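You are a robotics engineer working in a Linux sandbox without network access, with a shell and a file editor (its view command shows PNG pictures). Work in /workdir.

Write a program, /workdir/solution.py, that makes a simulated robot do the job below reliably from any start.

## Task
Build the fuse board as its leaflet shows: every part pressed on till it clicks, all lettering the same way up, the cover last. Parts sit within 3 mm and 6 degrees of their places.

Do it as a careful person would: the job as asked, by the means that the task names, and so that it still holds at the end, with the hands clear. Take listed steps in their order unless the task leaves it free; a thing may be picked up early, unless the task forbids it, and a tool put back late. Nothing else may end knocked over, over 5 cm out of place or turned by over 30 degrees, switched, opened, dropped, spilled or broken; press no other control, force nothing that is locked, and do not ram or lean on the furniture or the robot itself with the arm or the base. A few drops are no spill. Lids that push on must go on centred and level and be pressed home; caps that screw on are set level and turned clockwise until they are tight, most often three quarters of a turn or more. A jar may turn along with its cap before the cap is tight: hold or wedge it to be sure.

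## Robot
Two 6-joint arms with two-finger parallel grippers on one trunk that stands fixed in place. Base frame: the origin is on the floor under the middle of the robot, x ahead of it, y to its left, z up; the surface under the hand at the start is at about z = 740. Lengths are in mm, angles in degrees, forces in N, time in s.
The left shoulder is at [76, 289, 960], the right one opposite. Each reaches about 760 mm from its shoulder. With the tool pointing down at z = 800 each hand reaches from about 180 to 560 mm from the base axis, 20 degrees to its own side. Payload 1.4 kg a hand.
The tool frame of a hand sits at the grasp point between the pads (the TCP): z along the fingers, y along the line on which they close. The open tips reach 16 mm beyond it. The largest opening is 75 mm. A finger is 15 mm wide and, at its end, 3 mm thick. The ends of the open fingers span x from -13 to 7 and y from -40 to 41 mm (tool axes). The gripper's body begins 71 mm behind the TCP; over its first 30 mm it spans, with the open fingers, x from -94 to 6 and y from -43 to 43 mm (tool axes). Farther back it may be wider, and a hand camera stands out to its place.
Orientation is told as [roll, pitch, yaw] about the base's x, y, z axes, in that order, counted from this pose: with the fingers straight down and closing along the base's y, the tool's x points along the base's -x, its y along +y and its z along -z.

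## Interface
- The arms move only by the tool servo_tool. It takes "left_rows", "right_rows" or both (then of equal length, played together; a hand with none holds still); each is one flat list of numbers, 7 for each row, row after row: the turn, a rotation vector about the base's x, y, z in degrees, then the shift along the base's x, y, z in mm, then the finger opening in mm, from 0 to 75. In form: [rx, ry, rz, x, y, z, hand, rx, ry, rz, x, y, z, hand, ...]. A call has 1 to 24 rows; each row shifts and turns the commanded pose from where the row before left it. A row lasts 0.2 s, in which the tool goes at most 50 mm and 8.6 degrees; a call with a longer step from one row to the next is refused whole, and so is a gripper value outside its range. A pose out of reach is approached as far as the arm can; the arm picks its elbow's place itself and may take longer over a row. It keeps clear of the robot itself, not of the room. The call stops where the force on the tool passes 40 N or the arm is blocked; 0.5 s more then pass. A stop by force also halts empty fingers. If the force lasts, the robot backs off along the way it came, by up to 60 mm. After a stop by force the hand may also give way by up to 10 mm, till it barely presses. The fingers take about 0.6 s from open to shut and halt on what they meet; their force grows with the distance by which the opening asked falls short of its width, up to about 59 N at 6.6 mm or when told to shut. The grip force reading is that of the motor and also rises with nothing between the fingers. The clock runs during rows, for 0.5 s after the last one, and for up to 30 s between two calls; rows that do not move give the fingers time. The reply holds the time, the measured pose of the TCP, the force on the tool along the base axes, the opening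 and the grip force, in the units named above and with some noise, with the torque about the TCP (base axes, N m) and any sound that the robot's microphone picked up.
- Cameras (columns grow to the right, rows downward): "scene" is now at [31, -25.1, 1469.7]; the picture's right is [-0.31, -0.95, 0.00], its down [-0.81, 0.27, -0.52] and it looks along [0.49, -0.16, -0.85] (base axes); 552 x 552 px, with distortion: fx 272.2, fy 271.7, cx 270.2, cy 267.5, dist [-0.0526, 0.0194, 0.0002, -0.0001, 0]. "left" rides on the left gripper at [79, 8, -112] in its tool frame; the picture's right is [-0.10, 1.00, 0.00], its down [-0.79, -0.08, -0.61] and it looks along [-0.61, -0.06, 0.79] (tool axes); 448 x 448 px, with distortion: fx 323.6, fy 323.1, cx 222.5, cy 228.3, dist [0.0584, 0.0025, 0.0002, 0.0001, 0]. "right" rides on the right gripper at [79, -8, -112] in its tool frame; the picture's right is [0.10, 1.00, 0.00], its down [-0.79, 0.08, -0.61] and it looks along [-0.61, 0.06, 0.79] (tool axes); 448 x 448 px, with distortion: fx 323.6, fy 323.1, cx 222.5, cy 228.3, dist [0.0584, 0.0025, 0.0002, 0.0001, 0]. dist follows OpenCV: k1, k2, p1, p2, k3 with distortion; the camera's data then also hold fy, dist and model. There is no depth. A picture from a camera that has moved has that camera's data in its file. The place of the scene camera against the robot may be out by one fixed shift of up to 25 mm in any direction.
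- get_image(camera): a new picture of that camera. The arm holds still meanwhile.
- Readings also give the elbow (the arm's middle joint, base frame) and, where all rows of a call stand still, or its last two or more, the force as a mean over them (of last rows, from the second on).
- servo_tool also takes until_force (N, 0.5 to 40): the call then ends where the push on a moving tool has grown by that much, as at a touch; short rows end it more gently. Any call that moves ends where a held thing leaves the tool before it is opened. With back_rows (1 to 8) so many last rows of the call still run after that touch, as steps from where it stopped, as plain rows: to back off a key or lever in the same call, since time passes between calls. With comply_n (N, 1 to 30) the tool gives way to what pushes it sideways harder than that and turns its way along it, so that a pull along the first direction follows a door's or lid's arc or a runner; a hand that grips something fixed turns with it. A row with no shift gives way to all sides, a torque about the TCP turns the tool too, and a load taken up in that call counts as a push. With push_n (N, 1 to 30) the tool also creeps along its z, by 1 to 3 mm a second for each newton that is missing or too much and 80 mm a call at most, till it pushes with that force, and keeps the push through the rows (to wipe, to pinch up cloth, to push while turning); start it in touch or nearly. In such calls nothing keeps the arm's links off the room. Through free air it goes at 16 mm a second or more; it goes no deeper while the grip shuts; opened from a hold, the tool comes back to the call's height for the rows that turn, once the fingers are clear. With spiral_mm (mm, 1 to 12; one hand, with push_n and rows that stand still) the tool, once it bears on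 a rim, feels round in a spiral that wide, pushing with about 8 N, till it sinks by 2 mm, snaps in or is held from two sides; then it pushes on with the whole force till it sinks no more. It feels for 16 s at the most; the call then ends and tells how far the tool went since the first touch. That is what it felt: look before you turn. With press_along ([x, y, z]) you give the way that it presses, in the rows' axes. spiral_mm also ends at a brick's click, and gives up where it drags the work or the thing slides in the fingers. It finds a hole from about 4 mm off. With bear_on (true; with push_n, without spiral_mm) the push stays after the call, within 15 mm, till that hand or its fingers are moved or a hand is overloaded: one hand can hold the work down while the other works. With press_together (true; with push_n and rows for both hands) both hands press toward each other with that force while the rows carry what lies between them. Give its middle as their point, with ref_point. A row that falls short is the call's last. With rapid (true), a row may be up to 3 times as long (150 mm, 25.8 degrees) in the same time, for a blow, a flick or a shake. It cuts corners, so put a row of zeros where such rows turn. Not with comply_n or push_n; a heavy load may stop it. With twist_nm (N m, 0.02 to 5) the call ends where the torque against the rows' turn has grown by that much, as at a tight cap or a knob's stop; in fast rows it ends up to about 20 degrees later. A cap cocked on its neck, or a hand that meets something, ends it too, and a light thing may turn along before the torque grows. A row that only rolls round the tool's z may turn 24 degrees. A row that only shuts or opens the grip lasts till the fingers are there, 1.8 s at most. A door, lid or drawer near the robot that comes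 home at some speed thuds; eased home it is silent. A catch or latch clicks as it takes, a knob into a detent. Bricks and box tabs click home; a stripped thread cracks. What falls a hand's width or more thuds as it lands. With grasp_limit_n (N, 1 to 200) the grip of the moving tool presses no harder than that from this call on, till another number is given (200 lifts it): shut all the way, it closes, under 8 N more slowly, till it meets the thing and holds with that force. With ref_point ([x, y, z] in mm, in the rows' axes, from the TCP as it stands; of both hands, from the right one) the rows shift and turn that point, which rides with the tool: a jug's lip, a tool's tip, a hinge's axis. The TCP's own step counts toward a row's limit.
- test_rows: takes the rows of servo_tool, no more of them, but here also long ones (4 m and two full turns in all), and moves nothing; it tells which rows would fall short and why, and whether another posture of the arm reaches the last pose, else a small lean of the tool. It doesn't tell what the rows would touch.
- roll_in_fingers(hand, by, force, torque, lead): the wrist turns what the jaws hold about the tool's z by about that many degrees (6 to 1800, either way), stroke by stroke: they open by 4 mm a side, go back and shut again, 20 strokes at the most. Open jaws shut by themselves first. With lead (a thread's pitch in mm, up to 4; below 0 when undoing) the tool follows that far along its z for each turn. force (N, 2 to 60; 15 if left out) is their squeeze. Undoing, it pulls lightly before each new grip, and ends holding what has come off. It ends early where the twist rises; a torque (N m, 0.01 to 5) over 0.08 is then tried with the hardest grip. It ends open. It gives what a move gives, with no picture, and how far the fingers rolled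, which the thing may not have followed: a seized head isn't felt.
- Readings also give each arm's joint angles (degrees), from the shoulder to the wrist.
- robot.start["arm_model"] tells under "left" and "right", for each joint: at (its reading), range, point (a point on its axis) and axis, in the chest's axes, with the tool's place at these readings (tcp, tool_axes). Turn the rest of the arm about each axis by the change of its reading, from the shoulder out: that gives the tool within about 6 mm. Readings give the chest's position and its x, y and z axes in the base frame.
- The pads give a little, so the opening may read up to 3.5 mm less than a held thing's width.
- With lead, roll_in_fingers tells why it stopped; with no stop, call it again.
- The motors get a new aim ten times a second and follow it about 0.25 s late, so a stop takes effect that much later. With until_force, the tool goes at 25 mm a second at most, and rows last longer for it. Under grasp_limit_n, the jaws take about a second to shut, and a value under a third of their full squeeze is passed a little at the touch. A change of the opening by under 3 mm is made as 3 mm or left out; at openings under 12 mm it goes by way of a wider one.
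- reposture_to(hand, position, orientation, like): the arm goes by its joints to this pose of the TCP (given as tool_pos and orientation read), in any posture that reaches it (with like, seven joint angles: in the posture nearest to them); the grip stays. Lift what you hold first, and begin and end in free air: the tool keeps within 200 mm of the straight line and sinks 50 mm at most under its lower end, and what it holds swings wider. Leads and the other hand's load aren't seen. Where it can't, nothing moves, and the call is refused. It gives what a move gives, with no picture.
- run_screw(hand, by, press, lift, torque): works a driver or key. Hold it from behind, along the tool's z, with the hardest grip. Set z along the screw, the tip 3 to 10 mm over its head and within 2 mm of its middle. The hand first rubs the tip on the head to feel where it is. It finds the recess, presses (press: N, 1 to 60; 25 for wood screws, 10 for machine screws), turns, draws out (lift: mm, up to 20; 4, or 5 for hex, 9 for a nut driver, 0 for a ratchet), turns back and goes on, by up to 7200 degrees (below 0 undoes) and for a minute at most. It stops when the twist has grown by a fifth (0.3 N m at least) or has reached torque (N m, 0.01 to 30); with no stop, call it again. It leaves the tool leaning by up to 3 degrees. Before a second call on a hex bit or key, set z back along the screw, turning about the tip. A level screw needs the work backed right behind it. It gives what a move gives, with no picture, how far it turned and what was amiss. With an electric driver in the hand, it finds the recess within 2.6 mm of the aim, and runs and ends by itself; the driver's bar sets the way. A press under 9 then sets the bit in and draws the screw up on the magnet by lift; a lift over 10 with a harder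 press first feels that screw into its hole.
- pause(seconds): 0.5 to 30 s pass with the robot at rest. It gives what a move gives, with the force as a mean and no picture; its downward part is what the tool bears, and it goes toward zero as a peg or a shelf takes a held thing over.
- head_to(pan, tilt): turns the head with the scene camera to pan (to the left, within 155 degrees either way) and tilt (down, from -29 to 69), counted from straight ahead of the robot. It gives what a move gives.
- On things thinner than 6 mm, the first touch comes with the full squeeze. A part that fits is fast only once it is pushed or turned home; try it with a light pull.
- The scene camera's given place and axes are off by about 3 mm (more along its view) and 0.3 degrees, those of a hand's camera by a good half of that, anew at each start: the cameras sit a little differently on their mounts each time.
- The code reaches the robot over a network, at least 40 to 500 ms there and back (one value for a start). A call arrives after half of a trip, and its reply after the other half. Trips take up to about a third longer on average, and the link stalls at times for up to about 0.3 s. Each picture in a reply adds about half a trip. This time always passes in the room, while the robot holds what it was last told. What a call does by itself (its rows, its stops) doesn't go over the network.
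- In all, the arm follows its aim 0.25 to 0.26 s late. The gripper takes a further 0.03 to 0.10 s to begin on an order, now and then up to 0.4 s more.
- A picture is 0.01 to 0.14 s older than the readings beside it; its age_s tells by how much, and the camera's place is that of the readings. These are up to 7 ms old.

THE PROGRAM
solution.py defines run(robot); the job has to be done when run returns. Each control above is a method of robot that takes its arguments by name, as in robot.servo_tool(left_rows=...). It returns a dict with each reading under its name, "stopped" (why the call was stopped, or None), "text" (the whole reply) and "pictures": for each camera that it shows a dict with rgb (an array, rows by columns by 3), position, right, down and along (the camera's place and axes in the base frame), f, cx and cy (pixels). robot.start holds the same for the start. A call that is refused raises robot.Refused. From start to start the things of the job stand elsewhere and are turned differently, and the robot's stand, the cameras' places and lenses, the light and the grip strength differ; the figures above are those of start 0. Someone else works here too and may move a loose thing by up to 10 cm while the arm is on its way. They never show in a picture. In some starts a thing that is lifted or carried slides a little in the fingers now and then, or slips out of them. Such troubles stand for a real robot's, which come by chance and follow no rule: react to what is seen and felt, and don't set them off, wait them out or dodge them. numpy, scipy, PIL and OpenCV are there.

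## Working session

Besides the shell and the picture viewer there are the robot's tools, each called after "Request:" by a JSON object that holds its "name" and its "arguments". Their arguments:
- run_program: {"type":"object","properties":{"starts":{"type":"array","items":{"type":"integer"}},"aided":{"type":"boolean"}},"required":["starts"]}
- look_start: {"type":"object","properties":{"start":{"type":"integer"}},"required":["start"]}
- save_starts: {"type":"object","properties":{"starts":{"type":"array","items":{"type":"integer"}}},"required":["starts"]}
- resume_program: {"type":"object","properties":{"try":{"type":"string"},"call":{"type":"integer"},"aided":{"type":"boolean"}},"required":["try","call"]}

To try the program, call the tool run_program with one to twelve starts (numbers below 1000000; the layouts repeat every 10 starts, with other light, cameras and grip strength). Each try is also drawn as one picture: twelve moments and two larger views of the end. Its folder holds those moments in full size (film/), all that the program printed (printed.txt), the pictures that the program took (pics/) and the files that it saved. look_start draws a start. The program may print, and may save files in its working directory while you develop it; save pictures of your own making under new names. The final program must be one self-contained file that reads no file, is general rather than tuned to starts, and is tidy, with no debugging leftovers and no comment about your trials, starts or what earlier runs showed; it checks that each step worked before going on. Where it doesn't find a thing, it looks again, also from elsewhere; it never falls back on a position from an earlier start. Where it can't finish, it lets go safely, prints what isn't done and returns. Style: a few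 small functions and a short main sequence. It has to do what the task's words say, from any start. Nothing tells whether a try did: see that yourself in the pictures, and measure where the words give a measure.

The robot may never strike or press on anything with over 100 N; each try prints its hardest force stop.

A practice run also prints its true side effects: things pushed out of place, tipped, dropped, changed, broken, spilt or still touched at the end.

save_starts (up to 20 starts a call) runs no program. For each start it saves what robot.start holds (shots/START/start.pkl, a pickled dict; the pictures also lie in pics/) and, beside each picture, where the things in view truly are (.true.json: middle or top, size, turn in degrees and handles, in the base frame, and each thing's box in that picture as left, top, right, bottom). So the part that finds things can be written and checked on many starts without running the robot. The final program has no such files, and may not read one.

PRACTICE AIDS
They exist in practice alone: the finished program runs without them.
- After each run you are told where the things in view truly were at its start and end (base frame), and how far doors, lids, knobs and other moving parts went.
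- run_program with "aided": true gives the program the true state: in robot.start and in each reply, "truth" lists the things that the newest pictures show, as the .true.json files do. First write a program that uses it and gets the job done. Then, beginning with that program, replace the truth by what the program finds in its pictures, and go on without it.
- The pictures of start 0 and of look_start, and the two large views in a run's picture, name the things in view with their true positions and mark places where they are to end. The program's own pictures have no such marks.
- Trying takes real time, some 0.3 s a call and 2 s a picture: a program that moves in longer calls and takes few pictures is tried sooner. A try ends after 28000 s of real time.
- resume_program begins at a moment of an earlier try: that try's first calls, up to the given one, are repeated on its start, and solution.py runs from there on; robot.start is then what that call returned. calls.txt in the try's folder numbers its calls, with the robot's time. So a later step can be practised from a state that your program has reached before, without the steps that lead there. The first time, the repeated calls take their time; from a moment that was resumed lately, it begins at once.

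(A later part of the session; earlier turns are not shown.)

```bash
cd /workdir; cat src/d_plan.py src/e_arm.py
```

```text
from b_model import *
# ---------------------------------------------------------------- planning

CELL, MAP_START, MAP_SIZE = 4.0, np.array([-200.0, -1000.0]), (300, 500)
OFF, BARE, CLUTTER = range(3)
LOOK_FROM = 75
MOVE_COST = 6
OUTWARD = np.array([0, 12, -20, 8, 0, 0])


def cells(points):
    index = np.clip((points[..., :2] - MAP_START) / CELL + .5, 0, np.array(MAP_SIZE) - 1).astype(int)
    return index[..., 0], index[..., 1]


def disc(radius):
    return cv2.getStructuringElement(cv2.MORPH_ELLIPSE, (2 * int(radius / CELL) + 1,) * 2)


class Ground:
    """How high the things on the table stand, and how much bare table there is around each spot."""

    def __init__(self, things=(), floor=np.full(MAP_SIZE, OFF)):
        tops = np.float32(floor == CLUTTER) * 70
        for corners in sorted((c for t in things for c in apply(t.T, t.shape.corners)), key=lambda c: c[:, 2].max()):
            outline = cv2.convexHull(np.int32(np.column_stack(cells(corners)[::-1])))
            cv2.fillConvexPoly(tops, outline, float(corners[:, 2].max() - TABLE + 6))
        self.room = cv2.distanceTransform(np.uint8((floor == BARE) & (tops == 0)), cv2.DIST_L2, 5) * CELL
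        self.tops = {margin: cv2.dilate(tops, disc(margin)) + TABLE for margin in (0, 4, 16)}
        self.wrist_floor = np.max([cv2.dilate(tops, disc(r)) + h for r, h in ((36, 68), (56, 56), (72, 32))], 0) + TABLE

    def clearance(self, points, margin):
        return (points[..., 2] - self.tops[margin][cells(points)]).min(-1)

    def wrist_clearance(self, tools):
        wrists = tools[..., :3, 3] + tools[..., :3, :3] @ WRIST
        return wrists[..., 2] - self.wrist_floor[cells(wrists)]


def lifted(side, T, height):
    """Tool poses on the way straight up from T, leaning outward as far as the reach calls for."""
    across = np.cross(unit((T[:3, 3] - SHOULDER[side]) * (1, 1, 0)), (0, 0, 1))
    shares = np.linspace(0, 1, int(height / 25) + 2)
    ways = np.array([[nudged(T, k * np.r_[0, 0, height, lean * across], T[:3, 3]) for k in shares] for lean in range(0, 60, 6)])
    return ways[np.minimum(leeway(side, ways).min(1), min(3, leeway(side, T) - 1)).argmax()]


def route(side, start, goal, points, ground):
    """Joint angles that lead up, across and down, with the given points of the tool clear of the ground."""
    floors = [apply(T, points)[:, 2].min() for T in (start, goal)]
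    least = min(2, leeway(side, start) - 1, leeway(side, goal) - 1)
    for level, bow in itertools.product(np.arange(min(floors), TABLE + 300, 15), (0, 1)):
        up, down = (joints_for(side, lifted(side, T, max(0, level - floor))) for T, floor in zip((start, goal), floors))
        if np.isfinite(up).all() and np.isfinite(down).all():
            shares = np.linspace(0, 1, 3 * int(max(abs(down[-1] - up[-1]) / (4, 4, 4, 7, 7, 8))) + 4)[:, None]
            across = up[-1] + shares * (down[-1] - up[-1]) + bow * np.sin(np.pi * shares) * OUTWARD
            tools = np.array([tool_at(side, q) for q in across])
            clear = min(ground.clearance(apply(tools, points), 16).min() - 12, ground.wrist_clearance(tools).min())
            if clear > 0 and leeway(side, tools).min() > least:
                return np.vstack([up[1:], across[::3], down[::-1]])
    raise Trouble(f'the {side} arm finds no clear way')


def viewpoints(point, distance, ground):
    """Arms and tool poses from which a hand's camera sees a point, the handiest first."""
    turns = np.array(list(itertools.product(range(0, 360, 15), range(-40, 41, 10), range(-40, 41, 10))))
    tools = np.tile(pose(point), (len(turns), 1, 1))
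    tools[:, :3, :3] = Rotation.from_euler('ZYX', turns, degrees=True).as_matrix() @ DOWN
    tools = tools @ pose((15, 0, -distance))
    steep = unit(apply(tools, CAMERA[None])[:, 0] - point)[:, 2]
    clear = ground.clearance(apply(tools, hand_points(75)), 16) > 20
    free = np.array([leeway(side, tools) for side in SIDES])
    far = np.array([[norm(point - SHOULDER[side])] for side in SIDES])
    costs = np.where(clear & (free > 4), 15 * (1 - steep) + np.maximum(0, 1 - free / 35) ** 2 * 3 + far / 150, np.inf)
    order = np.argsort(costs, None)[:np.isfinite(costs).sum()]
    return [(SIDES[k // len(tools)], tools[k % len(tools)]) for k in order]


def grasp_costs(kind, poses, ground, touches=None):
    """How awkward each grasp (or touch) is, by pose, arm and grasp; inf where it can't be done."""
    choice = touches or kind.grasps
    grasps, points = np.array([g.T for g in choice]), np.array([g.points for g in choice])
    lean = np.degrees(np.arccos(np.clip(-poses[:, 2, :3] @ grasps[:, :3, 2].T, -1, 1)))
    costs = np.full((len(poses), 2, len(grasps)), np.inf)
    p, g = np.nonzero(lean < 61)
    tools = poses[p] @ grasps[g]
    clear = np.minimum(ground.wrist_clearance(tools), ground.wrist_clearance(backed(tools, LOOK_FROM))) > 0
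    for arm, side in enumerate(SIDES):
        free = np.minimum(leeway(side, tools), leeway(side, backed(tools, LOOK_FROM)) + 1)
        costs[p, arm, g] = np.where(clear & (free > 4), (lean[p, g] / 35) ** 2 + np.maximum(0, 1 - free / 20) ** 2 * 5, np.inf)
    p, g = np.nonzero(np.isfinite(costs).any(1))
    for part in np.array_split(np.arange(len(p)), len(p) // 4000 + 1):
        hand = apply(poses[p[part]], points[g[part]])
        hand[:, -len(BODY):, 2] -= 8
        way = (poses[p[part], :3, :3] @ grasps[g[part], :3, 2:3]).transpose(0, 2, 1)
        hand = np.concatenate([hand - k * way for k in (0, 35, LOOK_FROM)], 1)
        cost = np.select([ground.clearance(hand, margin) > 0 for margin in (16, 4, 0)], (0, 6, 13), np.inf)
        costs[p[part], :, g[part]] += cost[:, None]
    return costs + kind.dislike(choice) + [g.cost for g in choice]


def sight_costs(kind, poses, ground):
    """How badly the hand's camera sees the thing on the way to each grasp: from too low, or past something."""
    middles = apply(poses, kind.shape.mid[None])
    ways = apply(poses, np.array([apply(backed(g.T, LOOK_FROM), CAMERA) for g in kind.grasps])) - middles
    lines = np.stack([np.float32(middles + share * ways) for share in (.1, .18, .27, .4)], 2)
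    hidden = 6 * (ground.clearance(lines, 4) < 0) + 3 * (ground.clearance(lines, 16) < 0)
    return (hidden + (6 * np.maximum(0, .7 - unit(ways)[..., 2])) ** 2)[:, None]


def places(kind, ground, rests, count=1500):
    """Random free places to put a thing down, and a cost for how cramped each is."""
    rng = np.random.default_rng(0)
    poses = np.vstack([kind.shape.resting(rest, rng.uniform((220, -560), (560, 200), (20 * count, 2)),
                                          rng.uniform(0, 360, 20 * count)) for rest in rests])
    poses = rng.permutation(poses[ground.room[cells(poses[:, :3, :3] @ kind.shape.mid + poses[:, :3, 3])] > 20])
    room = ground.room[cells(apply(poses, kind.shape.bulk))].min(1)
    return poses[room > 14][:count], np.maximum(0, (45 - room[room > 14][:count]) / 14) ** 2


def fit_cost(kind, grasp, seat):
    """How well a grasp suits pressing the part on: upright, clear of its neighbour, the camera over the board."""
    inward = grasp.T[:2, 0] @ seat[:2] < 0
    if abs(grasp.angle) > 23 or grasp.axis != ('x' if kind in BARS else 'y') or grasp.points[:, 2].min() < 10.5:
        return np.inf
    if kind in (FAULT, *BREAKERS):
        fingers = apply(grasp.T, finger_points(45))
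        edges = np.linspace(fingers[:, :-1], fingers[:, 1:], 8)
        if (edges[edges[..., 2] < 67, 0] < kind.shape.bounds[0, 0] + 3).any():
            return np.inf
    return (grasp.angle / 12) ** 2 + (not inward)


Move = namedtuple('Move', 'cost thing side grasp goal final')


def plan(thing, ground, goals, goal_costs):
    """The first move of the cheapest way to one of the goals, by way of places on the table if need be."""
    kind, poses, ends = thing.kind, goals, goal_costs
    start = (grasp_costs(kind, thing.T[None], ground) + sight_costs(kind, thing.T[None], ground))[0]
    if (start + ends).min() > MOVE_COST + start.min() + ends.min():
        spots, cramped = places(kind, ground, kind.rests)
        cramped = cramped + norm(spots[:, :2, 3] - thing.spot, axis=1) / 400 + MOVE_COST
        poses, stops = np.vstack([goals, spots]), grasp_costs(kind, spots, ground)
        takes = stops + sight_costs(kind, spots, ground)
        for _ in range(3):
            onward = (takes + ends.min(0)).min((1, 2)) + cramped
            ends = np.concatenate([goal_costs, stops + onward[:, None, None]])
    end, arm, grasp = np.unravel_index((start + ends).argmin(), ends.shape)
    return Move((start + ends).min(), thing, SIDES[arm], kind.grasps[grasp], poses[end], end < len(goals))


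def plan_fit(thing, ground, board, seat):
    kind = thing.kind
    goals = np.array([board.T @ pose(seat, rot(0, 0, turn)) for turn in ((0, 180) if kind is COVER else (0,))])
    costs = grasp_costs(kind, goals, Ground()) + [fit_cost(kind, g, np.array(seat)) for g in kind.grasps]
    above = raised(goals, board.shape.bounds[1, 2] + 18 - seat[2])[:, None] @ np.array([g.T for g in kind.grasps])
    costs[np.stack([leeway(side, above) for side in SIDES], 1) < 2] = np.inf
    return plan(thing, ground, goals, costs)


def plan_aside(thing, ground, spot):
    """A move that takes a thing well away from a spot."""
    goals, cramped = places(thing.kind, ground, thing.kind.rests[:1])
    gaps = norm(apply(goals, thing.shape.bulk)[..., :2] - spot, axis=-1).min(1, initial=220)
    costs = cramped + norm(goals[:, :2, 3] - thing.spot, axis=1) / 200 + (220 - gaps) / 8
    return plan(thing, ground, goals, grasp_costs(thing.kind, goals, ground) + costs[:, None, None])._replace(final=False)


def plan_drag(thing, ground):
    """A move that draws a lying thing over the table to where it is easier to take; None if there is none."""
    kind, outline = thing.kind, apply(thing.T, thing.shape.points[::5])
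    shifts = [rot(0, 0, heading) @ (way, 0, 0) for heading in range(0, 360, 15) for way in (20, 35, 50, 70, 90, 120)]
    shifts = [s for s in shifts if ground.room[cells(outline + np.linspace(unit(s) * 8, s, 12)[:, None])].min() > 4]
    if not shifts or thing.middle[2] > TABLE + 20:
        return None
    goals = np.array([pose(shift) @ thing.T for shift in shifts])
    touches = [Touch(thing, heading, lean) for heading in range(0, 360, 20) for lean in range(-50, 51, 10)]
    onward = np.minimum(grasp_costs(kind, goals, ground) + sight_costs(kind, goals, ground), 40).min((1, 2))
    onward += norm(goals[:, :2, 3] - (350, -150), axis=1) / 50 + norm(shifts, axis=1) / 50
    costs = grasp_costs(kind, goals, ground, touches) + grasp_costs(kind, thing.T[None], ground, touches) + onward[:, None, None]
    goal, arm, touch = np.unravel_index(costs.argmin(), costs.shape)
    return Move(costs.min(), thing, SIDES[arm], touches[touch], goals[goal], False)


def unhandy(poses):
    """How badly the back lies for the right arm, which does best with the rail across its reach."""
    out = poses[..., :2, 3] - SHOULDER['right'][:2]
    askew = np.degrees(np.arcsin(np.clip((unit(out) * poses[..., :2, 0]).sum(-1), -1, 1)))
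    return ((norm(out, axis=-1) - 410) / 35) ** 2 + (askew / 11) ** 2


def plan_back(board, ground):
    """A move that brings the board to a handier place, or None if it lies well enough."""
    kind, gain = board.kind, 3 if board.kind is BACK else 10
    goals, cramped = places(kind, ground, kind.rests, 5000)
    if not kind.grasps or not len(goals) or unhandy(board.T) < gain:
        return None
    turn = np.degrees(np.arccos(np.clip(goals[:, :2, 0] @ board.T[:2, 0], -1, 1)))
    costs = unhandy(goals) + cramped + norm(goals[:, :2, 3] - board.spot, axis=1) / 50 + turn / 90
    costs = grasp_costs(kind, goals, ground) + grasp_costs(kind, board.T[None], ground) + costs[:, None, None]
    goal, arm, grasp = np.unravel_index(costs.argmin(), costs.shape)
    if costs.min() + gain < unhandy(board.T):
        return Move(costs.min(), board, SIDES[arm], kind.grasps[grasp], goals[goal], False)
from c_vision import *
from d_plan import *
# ---------------------------------------------------------------- moving an arm

PARK = {'left': pose((240, 450, 1000), rot(0, 0, 30) @ DOWN), 'right': pose((240, -450, 1000), rot(0, 0, -30) @ DOWN)}
STIFFNESS = np.radians([80e3, 83e3, 76e3, 10e3, 10e3, 10e3])
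FRICTION, FRICTION_BY_REACH = np.array([.38, .25, 1.1, 1.03, 1.13, .84]), np.array([0, .0036, 0, 0, 0, 0])
LIKELY_ERROR = np.array([.3, .5, .5, 4, 2, 2, 30, 30, 30])


class Arm:
    """An arm with soft joints. Each joint is aimed past its goal by the lag that its friction causes."""

    def __init__(self, robot, side):
        self.robot, self.side, self.opening, self.held = robot, side, 75.0, None
        self.bias, self.friction, self.moves = np.array([0, -.3, 0, -.1, 0, 0]), FRICTION, 0
        self.sightings, self.clicks, ERRORS[side] = [], 0, NO_ERROR
        self.note(robot.start)
        self.mount = mount_votes(View(robot.start['pictures'][side]), self.reading, self.width) - norm(MOUNT_SHIFTS, axis=1) / 80
        self.reset()

    @property
    def T(self):
        return tool_at(self.side, self.q)

    @property
    def parked(self):
        return apart(self.T, PARK[self.side])[0] < 40

    def note(self, reply):
        turn = Rotation.from_euler('xyz', reply[self.side + '_orientation'], degrees=True)
        self.reading = pose(reply[self.side + '_tool_pos'], turn.as_matrix() @ DOWN)
        self.q, self.width = joints_for(self.side, self.reading, NO_ERROR), reply[self.side + '_width']
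        self.reply = self.listen(reply)

    def listen(self, reply):
        """Counts the parts that are heard to click on, less those that pop off."""
        heard = ''.join(line for line in reply['text'].splitlines() if line.startswith('heard'))
        self.clicks += heard.count('snap') - heard.count('pop')
        return reply

    def calibrate(self, shape, T):
        """Learns the arm's errors from a thing that is seen at T and must rest on the table; returns its pose anew."""
        seen, middle = inv(self.T) @ T, pose(shape.mid)
        trust = min(1.3, shape.size / 110) * np.array([70, 70, 70, .5])
        self.sightings = self.sightings[-14:] + [(self.q, seen @ middle, (shape.settled(T) @ middle)[2], trust)]
        ahead = pose(SHOULDER[self.side] + (290, 0, 0), DOWN)
        home = joints_for(self.side, ahead, NO_ERROR)

        def misfit(error):
            off = [((tool_at(self.side, q, error) @ U)[2] - rest) * weight for q, U, rest, weight in self.sightings]
            return np.r_[np.ravel(off), error / LIKELY_ERROR, (tool_at(self.side, home, error) - ahead)[:3, 3] / (2, 2, 4)]

        ERRORS[self.side] = least_squares(misfit, ERRORS[self.side], loss='soft_l1', f_scale=2, x_scale=LIKELY_ERROR, ftol=.01).x
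        return self.T @ seen

    def reset(self):
        """Makes the commanded pose known by sending the arm to where it is."""
        self.aim = self.q
        self.note(self.robot.reposture_to(hand=self.side, position=list(self.reply[self.side + '_tool_pos']),
                                          orientation=list(self.reply[self.side + '_orientation'])))

    def send(self, aims, free=False):
        """Runs the command through joint angles and returns what was told. In free air a stop is a trouble."""
        rows, told, aims = [], '', np.clip(aims, LOW + .5, HIGH - .5)
        for A, B in itertools.pairwise(tool_at(self.side, q, NO_ERROR) for q in [self.aim, *aims]):
            count = int(max(np.divide(apart(A, B), (48, 8.3)))) + 1
            rows += [[*rotvec(B[:3, :3] @ A[:3, :3].T) / count, *(B - A)[:3, 3] / count, self.opening]] * count
        for first in range(0, len(rows), 24):
            reply = self.robot.servo_tool(**{self.side + '_rows': np.ravel(rows[first:first + 24]).tolist()})
            told += reply['text']
            self.note(reply)
            if reply['stopped'] or 'out of reach' in told:
                self.reset()
                if free or 'left the tool' in told or not reply['stopped']:
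                    raise Trouble(f'the {self.side} arm {reply["stopped"] or "fell short"}')
                return told
        self.aim = aims[-1]
        return told

    def torque_shift(self, q, force, point):
        """How far to aim the joints past their angles to push with a force at a point."""
        frames = np.array(chain(self.side, q)[:6])
        axes = np.einsum('ijk,ik->ij', frames[:, :3, :3], AXES) * SENSE[self.side][:, None]
        return np.cross(axes, point - frames[:, :3, 3]) @ force / STIFFNESS

    def lag(self, q, way):
        """How far the joints trail their aims when they turn the given ways."""
        tool = tool_at(self.side, q)
        reach = norm((backed(tool, 100)[:3, 3] - SHOULDER[self.side])[:2])
        lag = self.bias + way * (self.friction + reach * FRICTION_BY_REACH)
        if self.held:
            thing, T = self.held
            lag += self.torque_shift(q, thing.kind.weight * UP, apply(tool @ T, thing.shape.mid))
        return lag

    def follow(self, path, free=True):
        """Moves the joints along a path; in free air the lags are learnt from where they end."""
        at, aim, aims, way, run = self.q, self.aim, [], np.zeros(6), np.zeros(6)
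        for q in path:
            moving = abs(q - at) > .06
            turning = moving & (np.sign(q - at) != way)
            way, run = np.where(moving, np.sign(q - at), way), run * ~turning + abs(q - at) * moving
            if not aims:
                aims.append(np.where(turning, at + self.lag(at, .8 * way), aim))
            at, aim = np.where(moving, q, at), np.where(moving, q + self.lag(q, way), aim)
            aims.append(aim)
        told = self.send(aims + [aim], free)
        if free:
            self.moves += 1
            miss = np.clip(at - self.q, -1, 1) * np.minimum(1, run) * max(.15, 1 / (self.moves + 2))
            self.bias, self.friction = self.bias + miss, self.friction + miss * way / 3
        return told

    def joints(self, tools):
        path = joints_for(self.side, np.array(tools))
        if not ((LOW < path) & (path < HIGH)).all():
            raise Trouble(f'the {self.side} arm does not reach there')
        return path

    def line(self, T, step=10, free=True):
        count = int(max(np.divide(apart(self.T, T), (step, step / 3)))) + 1
        return self.follow(self.joints([between(self.T, T, k / count) for k in range(1, count + 1)]), free)

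    def travel(self, T, ground):
        """Goes to a pose by the lowest way that clears the things on the table."""
        points = hand_points(self.opening)
        if self.held:
            points = np.vstack([points, apply(self.held[1], self.held[0].shape.bulk)])
        self.follow(route(self.side, self.T, T, points, ground))

    def grip(self, opening):
        self.opening = opening
        return self.send([self.aim] * 2)

    def press(self, point, sideways=0):
        """Pushes down at a point, harder and harder; tells whether something clicked."""
        q = self.q
        for force in range(9, 40, 3):
            told = self.follow([q + self.torque_shift(q, sideways - force * UP, point)], False)
            if 'snap' in told or 'stopped' in told:
                break
        return 'snap' in told

    def relax(self):
        """Eases a push down to one that the joints' friction holds."""
        aim = self.q + self.lag(self.q, 0) + self.torque_shift(self.q, -3 * UP, self.T[:3, 3])
        self.send(np.linspace(self.aim, aim, 4)[1:])

    def look(self):
        """A picture from the hand's camera, whose true place on the hand is learnt from the fingertips in it."""
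        view = View(self.listen(self.robot.get_image(camera=self.side))['pictures'][self.side])
        if not self.held and self.width > 50:
            self.mount += mount_votes(view, self.reading, self.width)
        view.T = self.T @ pose(MOUNT_SHIFTS[self.mount.argmax()]) @ inv(self.reading) @ view.T
        view.hide_hand(self.T, self.width)
        return view
```

```bash
cd /workdir; cat src/f_bench.py src/g_task.py
```

```text
from d_find import *
from e_arm import *
# ---------------------------------------------------------------- keeping track of the table

SPOTS = MAP_START + CELL * np.stack(np.indices(MAP_SIZE), -1)


class Bench:
    """The robot, and what it knows of the things on the table."""

    def __init__(self, robot):
        self.robot, self.arms = robot, {side: Arm(robot, side) for side in SIDES}
        self.back, self.steps, self.things, self.lost, self.shut = BACK, list(STEPS), [], [], False
        self.floor, self.shift, self.sightings, self.pan = np.full(MAP_SIZE, OFF), np.zeros(3), [], -15

    @property
    def board(self):
        for thing in self.things:
            if thing.kind is self.back:
                return thing
        raise Trouble('the back is not found')

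    @property
    def loose(self):
        """How many of the parts on the board have not clicked."""
        return max(0, len(STEPS) - len(self.steps) - sum(arm.clicks for arm in self.arms.values()))

    @property
    def wanted(self):
        return [kind for kind in SMALL if kind in dict(self.steps)]

    def missing(self):
        return Counter([LEAFLET, self.back, *(kind for kind, _ in self.steps)]) - Counter(t.kind for t in self.things)

    def add(self, kind):
        """Makes the part of the next step one with the board."""
        board, kind.failed = self.board, []
        boxes = board.shape.boxes + shifted(kind.shape.boxes, self.steps.pop(0)[1])
        self.back = Kind('board', boxes, 3, board.kind.weight + kind.weight, holds=RAIL)
        self.things = [Thing(self.back, board.T) if t is board else t for t in self.things]

    def forget(self, thing):
        self.things = [t for t in self.things if t is not thing]
        self.lost.append(thing)

    def ground(self, *without):
        return Ground([t for t in self.things if t not in without], self.floor)

    def park(self, *sides):
        for arm in (self.arms[side] for side in sides):
            if not arm.parked:
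                arm.travel(PARK[arm.side], self.ground())

    def arm(self, side):
        """An arm to work with; the other one is taken out of its way."""
        self.park(*set(SIDES) - {side})
        if self.arms[side].parked:
            self.arms[side].reset()
        return self.arms[side]

    def overview(self):
        self.park(*SIDES)
        self.robot.head_to(pan=self.pan, tilt=55)
        view = View(self.robot.get_image(camera='scene')['pictures']['scene'])
        view.T[:3, 3] += self.shift
        return Paint(view)

    def track(self, paint):
        """Follows the known things in a picture from the head, and returns those that it does not show."""
        lost = []
        for thing in self.things:
            score, T = paint.slide(thing.shape, thing.T, 24, 30)
            if thing.kind not in SMALL:
                score, T = ranked([(score + .015, T), paint.polish(thing.shape, T)])[0]
            if score > (.22 if thing.kind in SMALL else .45) and not thing.perched:
                thing.T = T
                paint.claim(thing.shape, T)
            else:
                lost.append(thing)
        return lost

    def chart(self, paint):
        """Maps the table's top, and the clutter on it that no known thing explains."""
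        top = paint.top()
        odd = top * ~paint.table * ~paint.shaded * (1 - cv2.dilate(paint.taken, np.ones((7, 7))))
        kinds = top + cv2.morphologyEx(odd, cv2.MORPH_OPEN, np.ones((4, 4)))
        self.floor = paint.view.at(kinds, paint.view.project(pose((0, 0, TABLE)), np.pad(SPOTS, ((0, 0), (0, 0), (0, 1)))))

    def calibrate(self, paint, thing):
        """Shifts the head camera so that it sees things where the hands' cameras do."""
        eye = paint.view.T[:3, 3]
        eye -= self.shift
        score, T = paint.slide(thing.shape, thing.T, 40, 30)
        if score > .5:
            ray = unit(apply(T, thing.shape.mid) - eye)
            self.sightings.append((np.eye(3) - np.outer(ray, ray), thing.middle - eye))
            self.shift = np.linalg.solve(sum(across for across, _ in self.sightings) + .2 * np.eye(3),
                                         sum(across @ way for across, way in self.sightings))
        eye += self.shift

    def views(self, spot, distance):
        """Looks at a spot with a hand's camera, then from a second side; yields the arm and its picture."""
        ground = self.ground()
        views = viewpoints(np.r_[spot, TABLE + 25], distance, ground)
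        for side, tool in views[:1] + [v for v in views if apart(v[1], views[0][1])[1] > 60][:1]:
            arm = self.arm(side)
            arm.opening = 75
            arm.travel(tool, ground)
            yield arm, Paint(arm.look())

    def inspect(self, spot, kinds, distance):
        """What a hand's camera makes out on the table at a spot; None if nothing."""
        known = [t for t in self.things if t.kind in SMALL or t.kind not in kinds]
        for arm, paint in self.views(spot, distance):
            score, T, kind = identify(paint, kinds, spot, 35, known)
            if score > (.37 if kind in BARS else .42):
                return Thing(kind, kind.shape.settled(arm.calibrate(kind.shape, T)))

    def retrace(self, lost):
        """Looks for a part where it was last known to be; it may have come to lie on something."""
        for _, paint in self.views(lost.spot, 150):
            score, T = rummage(paint, lost.kind, lost.spot)
            thing = Thing(lost.kind, T)
            if score > .47:
                return self.things.append(thing if thing.perched else Thing(lost.kind, lost.shape.settled(T)))

    def search(self, paint):
        """Finds what is missing: the head's picture tells where to look, a hand's camera what lies there."""
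        for kind in [kind for kind in self.missing() if kind not in SMALL]:
            score, T = find(paint, kind)
            if score < .45:
                continue
            self.things.append(Thing(kind, T))
            if kind is not LEAFLET:
                self.chart(paint)
                self.calibrate(paint, self.inspect(self.things[-1].spot, [kind], 170) or self.things[-1])
                self.things[-1].T = T = paint.slide(kind.shape, T, 30, 30)[1]
            paint.claim(kind.shape, T)
        self.chart(paint)
        for _ in range(sum(self.missing().values()) + 4):
            spots = blobs(paint)
            if not self.missing() or not spots:
                break
            thing = self.inspect(spots[0], self.wanted, 110)
            if thing:
                self.calibrate(paint, thing)
                self.things.append(thing)
                paint.claim(thing.shape, paint.slide(thing.shape, thing.T, 20, 30)[1])
            if not thing or norm(thing.spot - spots[0]) > 35:
                paint.claim(MARKER, pose((*spots[0], TABLE + 25)))

    def survey(self):
        """Brings the knowledge of the table up to date."""
        paint = self.overview()
        for thing in self.track(paint):
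            self.forget(thing)
        if self.missing():
            self.search(paint)
            paint = self.overview()
            for thing in self.track(paint):
                paint.claim(thing.shape, thing.T)
        self.chart(paint)
        for thing in self.lost[:-3:-1]:
            if thing.kind in SMALL and thing.kind in self.missing():
                self.retrace(thing)
from f_bench import *
# ---------------------------------------------------------------- picking up and putting down

HALF_TURN = pose(R=rot(0, 0, 180))


def widening(view, shape, guess, frame, tries, others):
    """The best match of a shape; a wider try (doubt, span) is made if the first is poor, and kept if clearly better."""
    score, T = match(view, shape, Guess(guess, frame, tries[0][0]), tries[0][1], others)
    wider = match(view, shape, Guess(guess, frame, tries[1][0]), tries[1][1], others) if score < .47 else (0, T)
    return wider if wider[0] > score + .05 else (score, T)


def locate(arm, view, thing, T):
    """The pose of a thing near T as the hand's camera shows it."""
    others = [(arm.held[0].shape, arm.T @ arm.held[1])] if arm.held else []
    tries = (np.repeat((4, 1.2), 3), 10), (np.repeat((10, 2.5), 3), 40)
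    score, T = widening(view, thing.shape, T, pose(arm.T[:3, 3]), tries, others)
    if score < .25:
        raise Trouble(f'the {thing.kind.name} is not where it should be')
    return T


def gauge(arm, view, others=()):
    """Measures how the held thing sits between the fingers."""
    thing, T = arm.held
    tries = ((1.5, .7, 1.5, .7, 1.5, .7), 8), ((4, 1.5, 4, .7, 4, .7), 18)
    score, T = widening(view, thing.shape, arm.T @ T, arm.T, tries, others)
    if score > .25:
        arm.held = thing, inv(arm.T) @ T
    return score


def recognise(bench, arm, thing):
    """The pose of the thing before the hand; what is known of it is put right if it is not as expected."""
    paint, others = Paint(arm.look()), [t for t in bench.things if t is not thing]
    score, T, kind = judge(paint, thing.kind, Guess(thing.T, pose(arm.T[:3, 3]), (10, 10, 10, 2.5, 2.5, 4)), 40)
    afresh = identify(paint, bench.wanted if kind in SMALL else [kind], Thing(kind, T).spot if score > .3 else thing.spot, 25, others)
    score, T, kind = ranked([(score + .04, T, kind), afresh])[0]
    if score > .4:
        T = arm.calibrate(kind.shape, T)
        for U in (T, T @ HALF_TURN)[:1 + (kind in (*BARS, COVER))]:
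            if kind is thing.kind and max(np.divide(apart(U, thing.T), (30, 14))) < 1:
                return U
        bench.things.append(Thing(kind, kind.shape.settled(T)))
    bench.forget(thing)
    raise Trouble(f'the {thing.kind.name} is not as expected')


def line_up(arm, thing, T, tool):
    """Brings the hand in line with a pose in the thing's frame, a little short of it; returns the thing's pose."""
    for _ in range(4):
        arm.line(backed(T @ tool, 33))
        T = locate(arm, arm.look(), thing, T)
        if norm((inv(arm.T) @ T @ tool)[:2, 3] * (.7, 1)) < 3:
            break
    return T


def reach(bench, move):
    """Brings the hand to its place on a thing; returns the arm and the thing's pose."""
    arm, thing, tool = bench.arm(move.side), move.thing, move.grasp.T
    arm.opening = move.grasp.opening or 75
    arm.travel(backed(thing.T @ tool, LOOK_FROM), bench.ground())
    T = locate(arm, arm.look(), thing, thing.T) if thing.perched else recognise(bench, arm, thing)
    arm.opening = move.grasp.opening
    T = line_up(arm, thing, T, tool)
    arm.line(T @ tool, 5, free=False)
    return arm, T


def pick(bench, move):
    (arm, T), thing, grasp = reach(bench, move), move.thing, move.grasp
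    miss = inv(arm.T) @ T @ grasp.T
    arm.grip(0)
    if abs(arm.width - grasp.width + 1) > 3.5:
        raise Trouble(f'the grip on the {thing.kind.name} failed')
    bench.things.remove(thing)
    arm.held = thing, pose(miss[:3, 3] * (1, 0, 1), rot(0, rotvec(miss[:3, :3])[1], 0)) @ inv(grasp.T)
    arm.follow(arm.joints(lifted(arm.side, arm.T, 30)))
    gauge(arm, arm.look())
    return arm


def let_go(arm, opening):
    arm.held = None
    arm.relax()
    arm.grip(min(75, opening))
    arm.line(backed(arm.T, 35), free=False)


def put_down(bench, arm, goal):
    arm.travel(raised(goal @ inv(arm.held[1]), 25), bench.ground())
    gauge(arm, arm.look())
    thing, held = arm.held
    tool = goal @ inv(held)
    for depth in range(-3, 45, 5):
        arm.line(raised(tool, -depth), 7, free=False)
        if arm.T[2, 3] > tool[2, 3] - depth + 5:
            break
    thing.T = thing.shape.settled(arm.T @ held)
    bench.things.append(thing)
    let_go(arm, arm.width + 16)


def drag(bench, move):
    arm, T = reach(bench, move)
    tools = [pose(shift) @ T @ move.grasp.T for shift in np.linspace(0, (move.goal - move.thing.T)[:3, 3], 14)]
    pull = 2 * unit((tools[-1] - tools[0])[:3, 3])
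    arm.follow([q + arm.torque_shift(q, pull * (k > 0) - 6 * UP, tools[k][:3, 3]) for k, q in enumerate(arm.joints(tools))], False)
    move.thing.T = move.thing.shape.settled(arm.T @ inv(move.grasp.T))
    let_go(arm, 0)
```

```bash
cd /workdir; cat src/h_fit.py src/i_main.py; cat build.py dev/hooks.py dev/truth.py dev/lg.sh
```

```text
from g_task import *
# ---------------------------------------------------------------- fitting a part

# Ways into a seat: shift along, turn about and push along the board's x, y, z. The part comes down leaning and
# beside its place, slides till its low edge meets the seat's wall, and straightens.
BAR_WAY = [(-2.5, 2.5, 13, 15, 4, 0, 0, 0, 0), (-2.5, 2.5, 6, 15, 4, 0, 0, 0, -1), (.6, -.3, 5, 15, 4, 0, 1, -1.2, -1),
           (.6, -.3, 4, 14, 3, 2, 1, -1.2, -1.2), (.6, -.3, 3, 12, 2, -2, 1, -1.2, -1.4),
           (.5, -.4, 1.5, 3, 0, 0, .6, -1, -2), (0, 0, 1.5, 0, 0, 0, 0, 0, -4)]
HOOK = [(0, -3, 3.5, 5, 1, 0, -.5, 0, -1), (0, .5, 3.5, 5, 1, 0, -.7, 1.3, -1), (0, .3, 1.5, 0, .5, 0, -.7, 1.2, -2),
        (0, 0, 1.5, 0, 0, 0, -.7, 0, -5)]
MAIN_WAY = [(3, -2.5, 24, 5, 0, 0, 0, 0, 0), (3, -2.5, 10, 5, 1, 0, 0, 0, 0), *HOOK]
MODULE_WAY = [(6, 0, 24, 0, 1.5, 0, 0, 0, 0), (0, 0, 23, 0, 1.5, 0, -.5, 0, 0), (0, -3, 10, 5, 1.5, 0, -.5, 0, 0), *HOOK]
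COVER_WAY = [(2, -3, 31, 5, 1.5, 0, 0, 0, 0), (2, -3, 16, 5, 1.5, 0, 0, 0, -.5), (-.6, .6, 15, 5, 1.5, 0, -1.5, 1.5, -1),
             (-.5, .5, 11, 0, 0, 0, -1, 1, -2), (0, 0, 1.5, 0, 0, 0, 0, 0, -4)]
WAYS = {NEUTRAL: BAR_WAY, EARTH: BAR_WAY, MAIN: MAIN_WAY, COVER: COVER_WAY}


class Fit:
    """The way of a held part into its seat on the board."""

    def __init__(self, bench, arm, goal):
        self.arm, self.board, self.kind = arm, bench.board, arm.held[0].kind
        self.seat, self.T = inv(self.board.T) @ goal, self.board.T
        self.way = np.array(WAYS.get(self.kind, MODULE_WAY), float)

    def tool(self, change):
        """The tool's pose with the part shifted from its seat, and leaning."""
        return self.T @ nudged(self.seat, change, self.seat[:3, 3] + 45 * UP * (self.kind is COVER)) @ inv(self.arm.held[1])

    def look(self):
        """Finds board and part anew; returns the part's shift from its seat in the board's axes."""
        view = self.arm.look()
        self.T = locate(self.arm, view, self.board, self.T)
        self.board.T = self.board.shape.settled(self.T)
        gauge(self.arm, view, [(self.board.shape, self.T)])
        return (inv(self.T) @ self.arm.T @ self.arm.held[1] - self.seat)[:3, 3]

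    def slide(self):
        """Goes the way into the seat; tells whether that made the part click."""
        steps = np.vstack([np.linspace(a, b, 5)[1:] for a, b in itertools.pairwise(self.way)])
        point = (self.tool(np.zeros(6)) if self.kind is COVER else self.T @ self.seat)[:3, 3]
        path = self.arm.joints([self.tool(step[:6]) for step in steps])
        pushes = [self.arm.torque_shift(q, self.T[:3, :3] @ step[6:], point) for q, step in zip(path, steps)]
        return 'snap' in self.arm.follow(path + pushes, False)

    def press(self):
        """Presses the part till it clicks. The cover is held too far from its middle for that, and is pressed later."""
        return self.kind is COVER or self.arm.press((self.T @ self.seat)[:3, 3], self.T[:3, :2] @ self.way[-1, 6:8])


def insert(bench, arm, goal):
    fit, ground = Fit(bench, arm, goal), bench.ground()
    start, above = fit.way[0, :6], fit.way[0, :6].copy()
    above[2] = max(start[2] + 10, 8 - ground.clearance(apply(goal, arm.held[0].shape.bulk), 16))
    arm.travel(fit.tool(above), ground)
    fit.look()
    arm.line(fit.tool(above))
    for slack in (0, .3, .6, .9):
        arm.line(fit.tool(start))
        fit.look()
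        if fit.slide() or (abs(fit.look()) < np.add((3.5, 2.5, 4.2), slack)).all() and fit.press():
            bench.add(fit.kind)
            let_go(arm, arm.width + (7 if fit.kind in BARS else 12))
            return
        arm.relax()
        arm.line(raised(arm.T, start[2] - 5), 5, False)
    raise Trouble(f'the {fit.kind.name} does not click')


def press_home(bench, kind, seat):
    """Presses with the fingertips on a part that lies in its place: on a nose, or on both sides of the cover's window."""
    spot, opening = ((0, 0, 47), 64) if kind is COVER else ((0, 6, 66), 0)
    board, point = bench.board, np.add(seat, spot)
    tools = {lean: backed(pose(point, rot(0, lean[0], 0) @ rot(0, 0, lean[1]) @ DOWN), 17)
             for lean in itertools.product(range(-24, 25, 6), (0, 180))}
    side, lean = max(itertools.product(SIDES, tools), key=lambda way: min(
        15, *leeway(way[0], np.array([backed(board.T @ tools[way[1]], k) for k in (0, 50)]))) - abs(way[1][0]) / 3)
    arm = bench.arm(side)
    arm.opening = opening
    arm.travel(backed(board.T @ tools[lean], 50), bench.ground())
    T = line_up(arm, board, locate(arm, arm.look(), board, board.T), tools[lean])
    arm.line(raised(T @ tools[lean], -3), 5, free=False)
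    clicked = arm.press(apply(T, point))
    let_go(arm, opening)
    return clicked


def fasten(bench):
    """Presses the parts on the rail again, the last one first, while a click is owed."""
    for kind, seat in STEPS[len(BARS):len(STEPS) - len(bench.steps)][::-1]:
        if bench.loose:
            press_home(bench, kind, seat)
from h_fit import *
# ---------------------------------------------------------------- the job

MOVES_PER_PART = 14
AWKWARD = 32


def detours(bench, part, seat):
    """Moves that may help to take an awkward part: dragging it, or taking a neighbour away. They cost what follows, too."""
    near = [t for t in bench.things if t.kind in (*SMALL, COVER) and t is not part
            and norm(apply(t.T, t.shape.bulk)[:, :2] - part.spot, axis=1).min() < 120]
    for move in [plan_drag(part, bench.ground(part)), *(plan_aside(t, bench.ground(t), part.spot) for t in near)]:
        if move and np.isfinite(move.cost):
            moved = Thing(move.thing.kind, move.goal)
            others = [t for t in bench.things if t not in (part, move.thing)] + [moved] * (move.thing is not part)
            then = plan_fit(moved if move.thing is part else part, Ground(others, bench.floor), bench.board, seat)
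            yield move._replace(cost=MOVE_COST + move.cost / 2 + min(then.cost, 80))


def next_move(bench, kind, seat):
    """The best move toward fitting a part of this kind."""
    for thing in (t for t in bench.things if t.perched):
        move = plan_aside(thing, bench.ground(thing), bench.board.spot)
        if np.isfinite(move.cost):
            return move
    parts = [t for t in bench.things if t.kind is kind]
    if not parts:
        raise Trouble(f'the {kind.name} is not found')
    moves = [plan_fit(part, bench.ground(part), bench.board, seat) for part in parts]
    if min(move.cost for move in moves) > AWKWARD:
        moves += [move for part in parts for move in detours(bench, part, seat)]
    best = min(moves, key=lambda move: move.cost)
    if best.cost == np.inf:
        raise Trouble(f'no way is found to take the {kind.name}')
    return best


def work(bench):
    """Looks at the table and makes one move."""
    bench.survey()
    if not bench.steps:
        bench.shut = press_home(bench, *STEPS[-1]) or not bench.loose
        return
    move = plan_back(bench.board, bench.ground(bench.board)) or next_move(bench, *bench.steps[0])
    try:
        if isinstance(move.grasp, Touch):
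            drag(bench, move)
        else:
            (insert if move.final else put_down)(bench, pick(bench, move), move.goal)
    except Trouble:
        move.thing.kind.failed.append((move.side, move.grasp))
        raise
    if move.final and bench.steps:
        fasten(bench)


def recover(bench):
    """Puts what is still held back where it came from, and frees the hands."""
    for arm in bench.arms.values():
        if arm.held and arm.width > 2:
            put_down(bench, arm, arm.held[0].T)
        elif arm.opening == 0:
            if arm.held:
                bench.forget(Thing(arm.held[0].kind, arm.T @ arm.held[1]))
            let_go(arm, arm.width + 16)


def attempt(action, bench):
    """Does something, and tells whether that went without trouble."""
    try:
        recover(bench)
        action(bench)
        return True
    except (Trouble, bench.robot.Refused) as trouble:
        print(trouble)


def run(robot):
    bench, moves = Bench(robot), Counter()
    while not bench.shut and moves[len(bench.steps)] < MOVES_PER_PART:
        moves[len(bench.steps)] += 1
        attempt(work, bench)
    any(attempt(lambda bench: bench.park(*SIDES), bench) for _ in range(3))
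    if bench.steps:
        print('Not fitted: ' + ', '.join(kind.name for kind, _ in bench.steps))
    else:
        print('Not every part was heard to click.' if bench.loose else 'The fuse board is built.')
"""build.py [tail files...]: joins src/*.py (and dev tails) into solution.py"""
import glob,re,sys
parts=[]
for f in sorted(glob.glob('/workdir/src/?_*.py')):
    s=re.sub(r'^from [a-z]_\w+ import \*\n','',open(f).read(),flags=re.M)
    parts.append(s.strip('\n'))
for f in sys.argv[1:]: parts.append(re.sub(r'^from [a-z]_\w+ import \*\n','',open(f).read(),flags=re.M).strip('\n'))
open('/workdir/solution.py','w').write('\n\n\n'.join(parts)+'\n')
compile(open('/workdir/solution.py').read(),'solution.py','exec')
print('built',sum(p.count('\n')+3 for p in parts),'lines')
import pickle,time,traceback
LOG=open('log.txt','w');REC=[];STATE=dict(calls=0,truth=[],t=0,pic=0,nth=-1)
def log(*a): print('%3d %4.0f'%(STATE['calls'],STATE['t']),*a,file=LOG,flush=True)
SEEN={}
def moved(truth):
    held=[a.held[0].kind for a in STATE.get('arms',{}).values() if a.held]+STATE.get('last',[])
    for o in truth:
        if o['name'][:7] in('black l','green l'):
            both=sorted(tuple(p['centre']) for p in truth if p['name']==o['name'])
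            if len(both)<2: continue
        old=SEEN.setdefault(o['name'],[]);new=np.r_[o['centre'],o['yaw'],o['tilt']];n=2 if o['name'][:7] in('black l','green l') else 1
        if o['name'] not in KIND: continue
        d=[norm((p-new)[:3]) for p in old]
        if len(old)<n and (not d or min(d)>12): old.append(new);continue
        if n==2 and min(d)>3.5:
            other=[p['centre'] for p in truth if p['name']==o['name'] and p is not o][0]
            d=[-norm(p[:3]-other) for p in old];k=int(np.argmin(d))
            if KIND[o['name']] not in held: log('   ** moved',o['name'],old[k],'->',new)
            old[k]=new;continue
        k=int(np.argmin(d))
        if d[k]>3.5:
            if KIND[o['name']] not in held and KIND[o['name']] not in STATE.get('built',[]): log('   ** moved',o['name'],old[k],'->',new)
            old[k]=new
class Spy:
    def __init__(s,robot): s.r=robot;s.start=robot.start;s.Refused=robot.Refused
    def __getattr__(s,name):
        f=getattr(s.r,name)
        def call(**k):
            r=f(**k);STATE['calls']+=1;STATE['t']=r.get('time',STATE['t'])
            if r.get('truth'): moved(r['truth'])
            if name=='get_image': STATE['truth']=r.get('truth',[]);STATE['nth']+=1;STATE['pic']=(STATE['calls'],k['camera'],STATE['nth'])
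            heard=[l[:300] for l in r['text'].split('\n') if l.strip() and not l.strip().startswith(('time:','left_','right_','chest','head pan','truth','stops so far',' stops so far','left joints allow','right joints allow'))] if name!='get_image' else []
            if heard or r.get('stopped'): log('   !!',name,heard,r.get('stopped'))
            return r
        return call
def kname(shape):
    for k in (BACK,COVER,LEAFLET,*SMALL):
        if k.shape is shape: return k.name
    return 'board%d'%len(shape.boxes)
def truth_near(p,r=45):
    return ['%s %s y%d t%d z%s'%(o['name'][:11],o['centre'][:2],o['yaw'],o['tilt'],o['foot_top_z'][0]) for o in STATE['truth'] if norm(np.array(o['centre'][:2])-p[:2])<r]
def truth_board():
    B=[o for o in STATE['truth'] if o['name']=='fuse board back']
    if not B: return ''
    B=B[0];R=rot(0,0,B['yaw']);out=['back %s y%d t%d'%(B['centre'][:2],B['yaw'],B['tilt'])]
    for o in STATE['truth']:
        d=(np.array(o['centre'])-B['centre'])@R
        if o is not B and abs(d[0])<115 and abs(d[1])<85: out.append('%s(%.1f,%.1f,%.0f y%d t%d)'%(o['name'][:5],d[0],d[1],o['foot_top_z'][0]-740,(o['yaw']-B['yaw']+180)%360-180,o['tilt']))
    return ' '.join(out)
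def wrap(owner,name,before=None,after=None):
    f=owner[name] if isinstance(owner,dict) else getattr(owner,name)
    def g(*a,**k):
        if before: before(*a,**k)
        r=f(*a,**k)
        if after: after(r,*a,**k)
        return r
    if isinstance(owner,dict): owner[name]=g
    else: setattr(owner,name,g)
G=globals()
def a_look(r,arm):
    m=MOUNT_SHIFTS[arm.mount.argmax()];r.tool,r.width,r.pic,r.fix=arm.T,arm.width,STATE['pic'],arm.T@pose(m)@inv(arm.reading)
    if norm(m-STATE.get(arm.side,99))>.9: STATE[arm.side]=m;log('    mount',arm.side,m)
wrap(Arm,'look',after=a_look)
QUIET=[0]
def a_match(r,view,shape,guess,span,others=()):
    if QUIET[0]: return
    d=inv(guess.frame)@r[1]@inv(guess.T)@guess.frame
    log('    match',kname(shape),'%.2f'%r[0],six(d),'pic',view.pic[0])
    REC.append(dict(fix=view.fix,pic=view.pic,nth=view.pic[2],tool=view.tool,width=view.width,shape=kname(shape),guess=guess.T,frame=guess.frame,doubt=guess.certainty**-.5,span=span,T=r[1],score=r[0],others=[(kname(s),T) for s,T in others],truth=STATE['truth']))
wrap(G,'match',after=a_match)
def b_id(*a,**k): QUIET[0]=1
def a_id(r,paint,kinds,spot,span,known=()):
    QUIET[0]=0;view=paint.view
    if r[2] is None: return log('    identify nothing',spot,truth_near(spot))
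    t=Thing(r[2],r[1]);log('    identify',r[2].name,'%.2f'%r[0],t.middle,'off',t.spot-spot,'yaw %d up %.2f'%(yaw_of(r[1]),r[1][2,2]),truth_near(t.spot,30),'pic',view.pic[0])
    REC.append(dict(fix=view.fix,pic=view.pic,nth=view.pic[2],tool=view.tool,width=view.width,shape=kname(r[2].shape),T=r[1],score=r[0],others=[],truth=STATE['truth']))
wrap(G,'identify',b_id,a_id)
def a_rum(r,paint,kind,spot):
    QUIET[0]=0;view=paint.view;t=Thing(kind,r[1]);log('    rummage',kind.name,'%.2f'%r[0],t.middle,'off',t.spot-spot,'up',r[1][2,:3],[s for s in truth_near(spot,110) if s[:7]==kind.name[:7] or s[:6]==kind.name[:6]],'pic',view.pic[0])
    REC.append(dict(fix=view.fix,pic=view.pic,nth=view.pic[2],tool=view.tool,width=view.width,shape=kind.name,T=r[1],score=r[0],others=[],truth=STATE['truth'],spot=spot,known=[(kname(t.shape),t.T) for t in STATE['bench'].things]))
wrap(G,'rummage',b_id,a_rum)
wrap(G,'judge',after=lambda r,p,k,g,s:QUIET[0] or log('    expected %.2f'%r[0]))
def a_track(r,bench,paint):
    log('  track lost',[t.kind.name for t in r],'shift',bench.shift,truth_board())
wrap(Bench,'track',after=a_track)
wrap(G,'reach',lambda b,m:log('PICK',m.thing.kind.name,m.thing.spot,m.side,getattr(m.grasp,'axis','DRAG'),getattr(m.grasp,'angle',m.goal[:2,3]-m.thing.T[:2,3]),'lean %.0f cost %.0f'%(np.degrees(np.arccos(-(m.thing.T@m.grasp.T)[2,2].clip(-1,1))),m.cost)))
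wrap(G,'pick',after=lambda r,b,m:log('  held w %.1f'%r.width,six(r.held[1]@m.grasp.T)))
wrap(G,'put_down',lambda b,a,g:log('PUT',g[:3,3],'yaw %d'%yaw_of(g)))
wrap(Arm,'calibrate',after=lambda r,a,s,T:log('    calibrated',a.side[0],ERRORS[a.side],apply(r,s.mid),'tilt %.1f'%apart(r,s.settled(r))[1]))
wrap(G,'press_home',lambda b,k,s:log('PRESS',k.name,s,'loose',b.loose),lambda r,b,k,s:log('  loose',b.loose))
wrap(G,'let_go',lambda a,o:log('  let_go',a.T[:3,3],a.reply[a.side+'_ft_force']))
wrap(G,'insert',lambda b,a,g:snap(b,(a.side,g)) or log('INSERT',a.held[0].kind.name,'q',joints_for(a.side,g@inv(a.held[1]))),lambda r,*a:log('  -> True'))
wrap(Fit,'look',after=lambda r,f,*a:log('   off',r,truth_board().split(' ',1)[-1][:22],truth_board()[-30:]))
def a_follow(r,arm,path,free=True):
    if VERBOSE: log('      follow %d'%len(path),int(free),arm.side[0],arm.held[0].kind.name[:5] if arm.held else '-','err',(arm.T-tool_at(arm.side,path[-1]))[:3,3],np.array2string(arm.q-path[-1],precision=2),'F',arm.reply[arm.side+'_ft_force'])
    if free: FOL.append((arm.side,arm.held[0].kind.name if arm.held else '',arm.q,path[-1],arm.bias,arm.friction))
FOL=[]
wrap(Arm,'follow',after=a_follow)
VERBOSE=1
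import glob,os
def names():
    N={k:v for k,v in G.items() if isinstance(v,(Kind,type)) and k[0]!='_' and (not isinstance(v,type) or v.__module__==Kind.__module__)}
    N.update({k+'.shape':v.shape for k,v in list(N.items()) if isinstance(v,Kind)});N['Bench']=_Bench
    return N
def snap(bench,stage):
    ids={id(v):k for k,v in names().items()};ids[id(bench.robot)]='robot'
    class P(pickle.Pickler):
        def persistent_id(s,o): return ids.get(id(o))
    os.makedirs('snaps',exist_ok=True)
    with open('snaps/%d_%.1f.pkl'%(STATE['calls'],STATE['t']),'wb') as f: P(f).dump((bench,stage,STATE['calls'],dict(ERRORS),{}))
def unsnap(robot):
    fs=[glob.glob(f'/workdir/runs/{run}*/snaps/{call}_*.pkl')[0] for run,call in (l.split() for l in open('/workdir/dev/resume.txt'))]
    f=min(fs,key=lambda f:abs(float(f[:-4].split('_')[-1])-robot.start['time']));N=names();N['robot']=robot
    class U(pickle.Unpickler):
        def persistent_load(s,k): return N[k]
    bench,stage,STATE['calls'],E,D=U(open(f,'rb')).load();ERRORS.update(E);[setattr(s,'bulk',s.rim) for s in [bench.back.shape] if hasattr(s,'rim')];bench.back.__dict__.pop('dislike',0);bench.back.__dict__.setdefault('failed',[]);STATE['t']=robot.start['time'];log('resumed',f,bench.arms['right'].reading[:3,3]-robot.start['right_tool_pos'])
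    bench.__dict__.setdefault('shut',False);bench.__dict__.setdefault('lost',[])
    for a in bench.arms.values(): a.__dict__.setdefault('mount',-norm(MOUNT_SHIFTS,axis=1)/80)
    if stage:
        real=G['recover']
        def first(b):
            G['recover']=real
            G['insert'](b,b.arms[stage[0]],stage[1])
        G['recover']=first
    return bench
_Bench=Bench
def Bench(robot):
    b=unsnap(robot) if robot.start['time']>0 else _Bench(robot);STATE['arms']=b.arms;STATE['bench']=b;return b
wrap(G,'reach',lambda b,m:STATE.update(last=[m.thing.kind],built=[k for k,_ in STEPS[:len(STEPS)-len(b.steps)] if k not in [k for k,_ in b.steps]]))
wrap(G,'work',lambda b:snap(b,None))
def print(*a,_p=print,**k):
    if 'file' not in k: _p('%3d %4.0f TROUBLE'%(STATE['calls'],STATE['t']),*a,file=LOG,flush=True)
    _p(*a,**k)
_run=run
def run(robot):
    t0=time.process_time()
    try: _run(Spy(robot))
    except SystemExit: pass
    except Exception:
        log(traceback.format_exc());print(traceback.format_exc()[-400:])
    finally:
        pickle.dump(REC,open('rec.pkl','wb'));pickle.dump(FOL,open('fol.pkl','wb'));print('calls',STATE['calls'],'t',STATE['t'],'cpu %.0f'%(time.process_time()-t0))
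from b_model import *
KIND={'fuse board back':BACK,'fuse board cover':COVER,'blue neutral bar':NEUTRAL,'green earth bar':EARTH,'main isolator':MAIN,'fault current breaker':FAULT,'yellow lever breaker':B25,'blue lever breaker':B20,'black lever breaker':B16,'green lever breaker':B6,'fuse board leaflet':LEAFLET}
np.set_printoptions(precision=1,suppress=True,linewidth=170)
def true_pose(k,o):
    rest=np.eye(3);yaw=o['yaw']
    if o['tilt']>60:
        if k in(NEUTRAL,EARTH):rest=rot(90,0,0)
        else:rest=rot(0,-90,0);yaw+=180
    return k.shape.resting(rest,np.array([o['centre'][:2]]),[yaw])[0]
def true_things(truth):
    return [Thing(KIND[o['name']],true_pose(KIND[o['name']],o)) for o in truth if o['name'] in KIND]
def yaw_of(T): return np.degrees(np.arctan2(T[1,0],T[0,0]))
def six(T): return np.r_[T[:3,3],rotvec(T[:3,:3])]
#!/bin/bash
# lg.sh run from to [v]
f=$(ls -d /workdir/runs/$1*|head -1)/log.txt
if [ -z "$4" ]; then awk -v a=$2 -v b=$3 '$1>=a && $1<=b' $f | grep -v "follow\|match\|stops so far: .'\]\|expected 0\|calibrated"
else awk -v a=$2 -v b=$3 '$1>=a && $1<=b' $f; fi | awk '!/\*\* moved/ || n[$5 $6]++<3' | sed 's/track lost \(\[[^]]*\]\).*back \(\[[^]]*\] y[-0-9]*\).*/track lost \1 \2/; s/  */ /g' | cut -c1-150 | head -${N:-70}
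```

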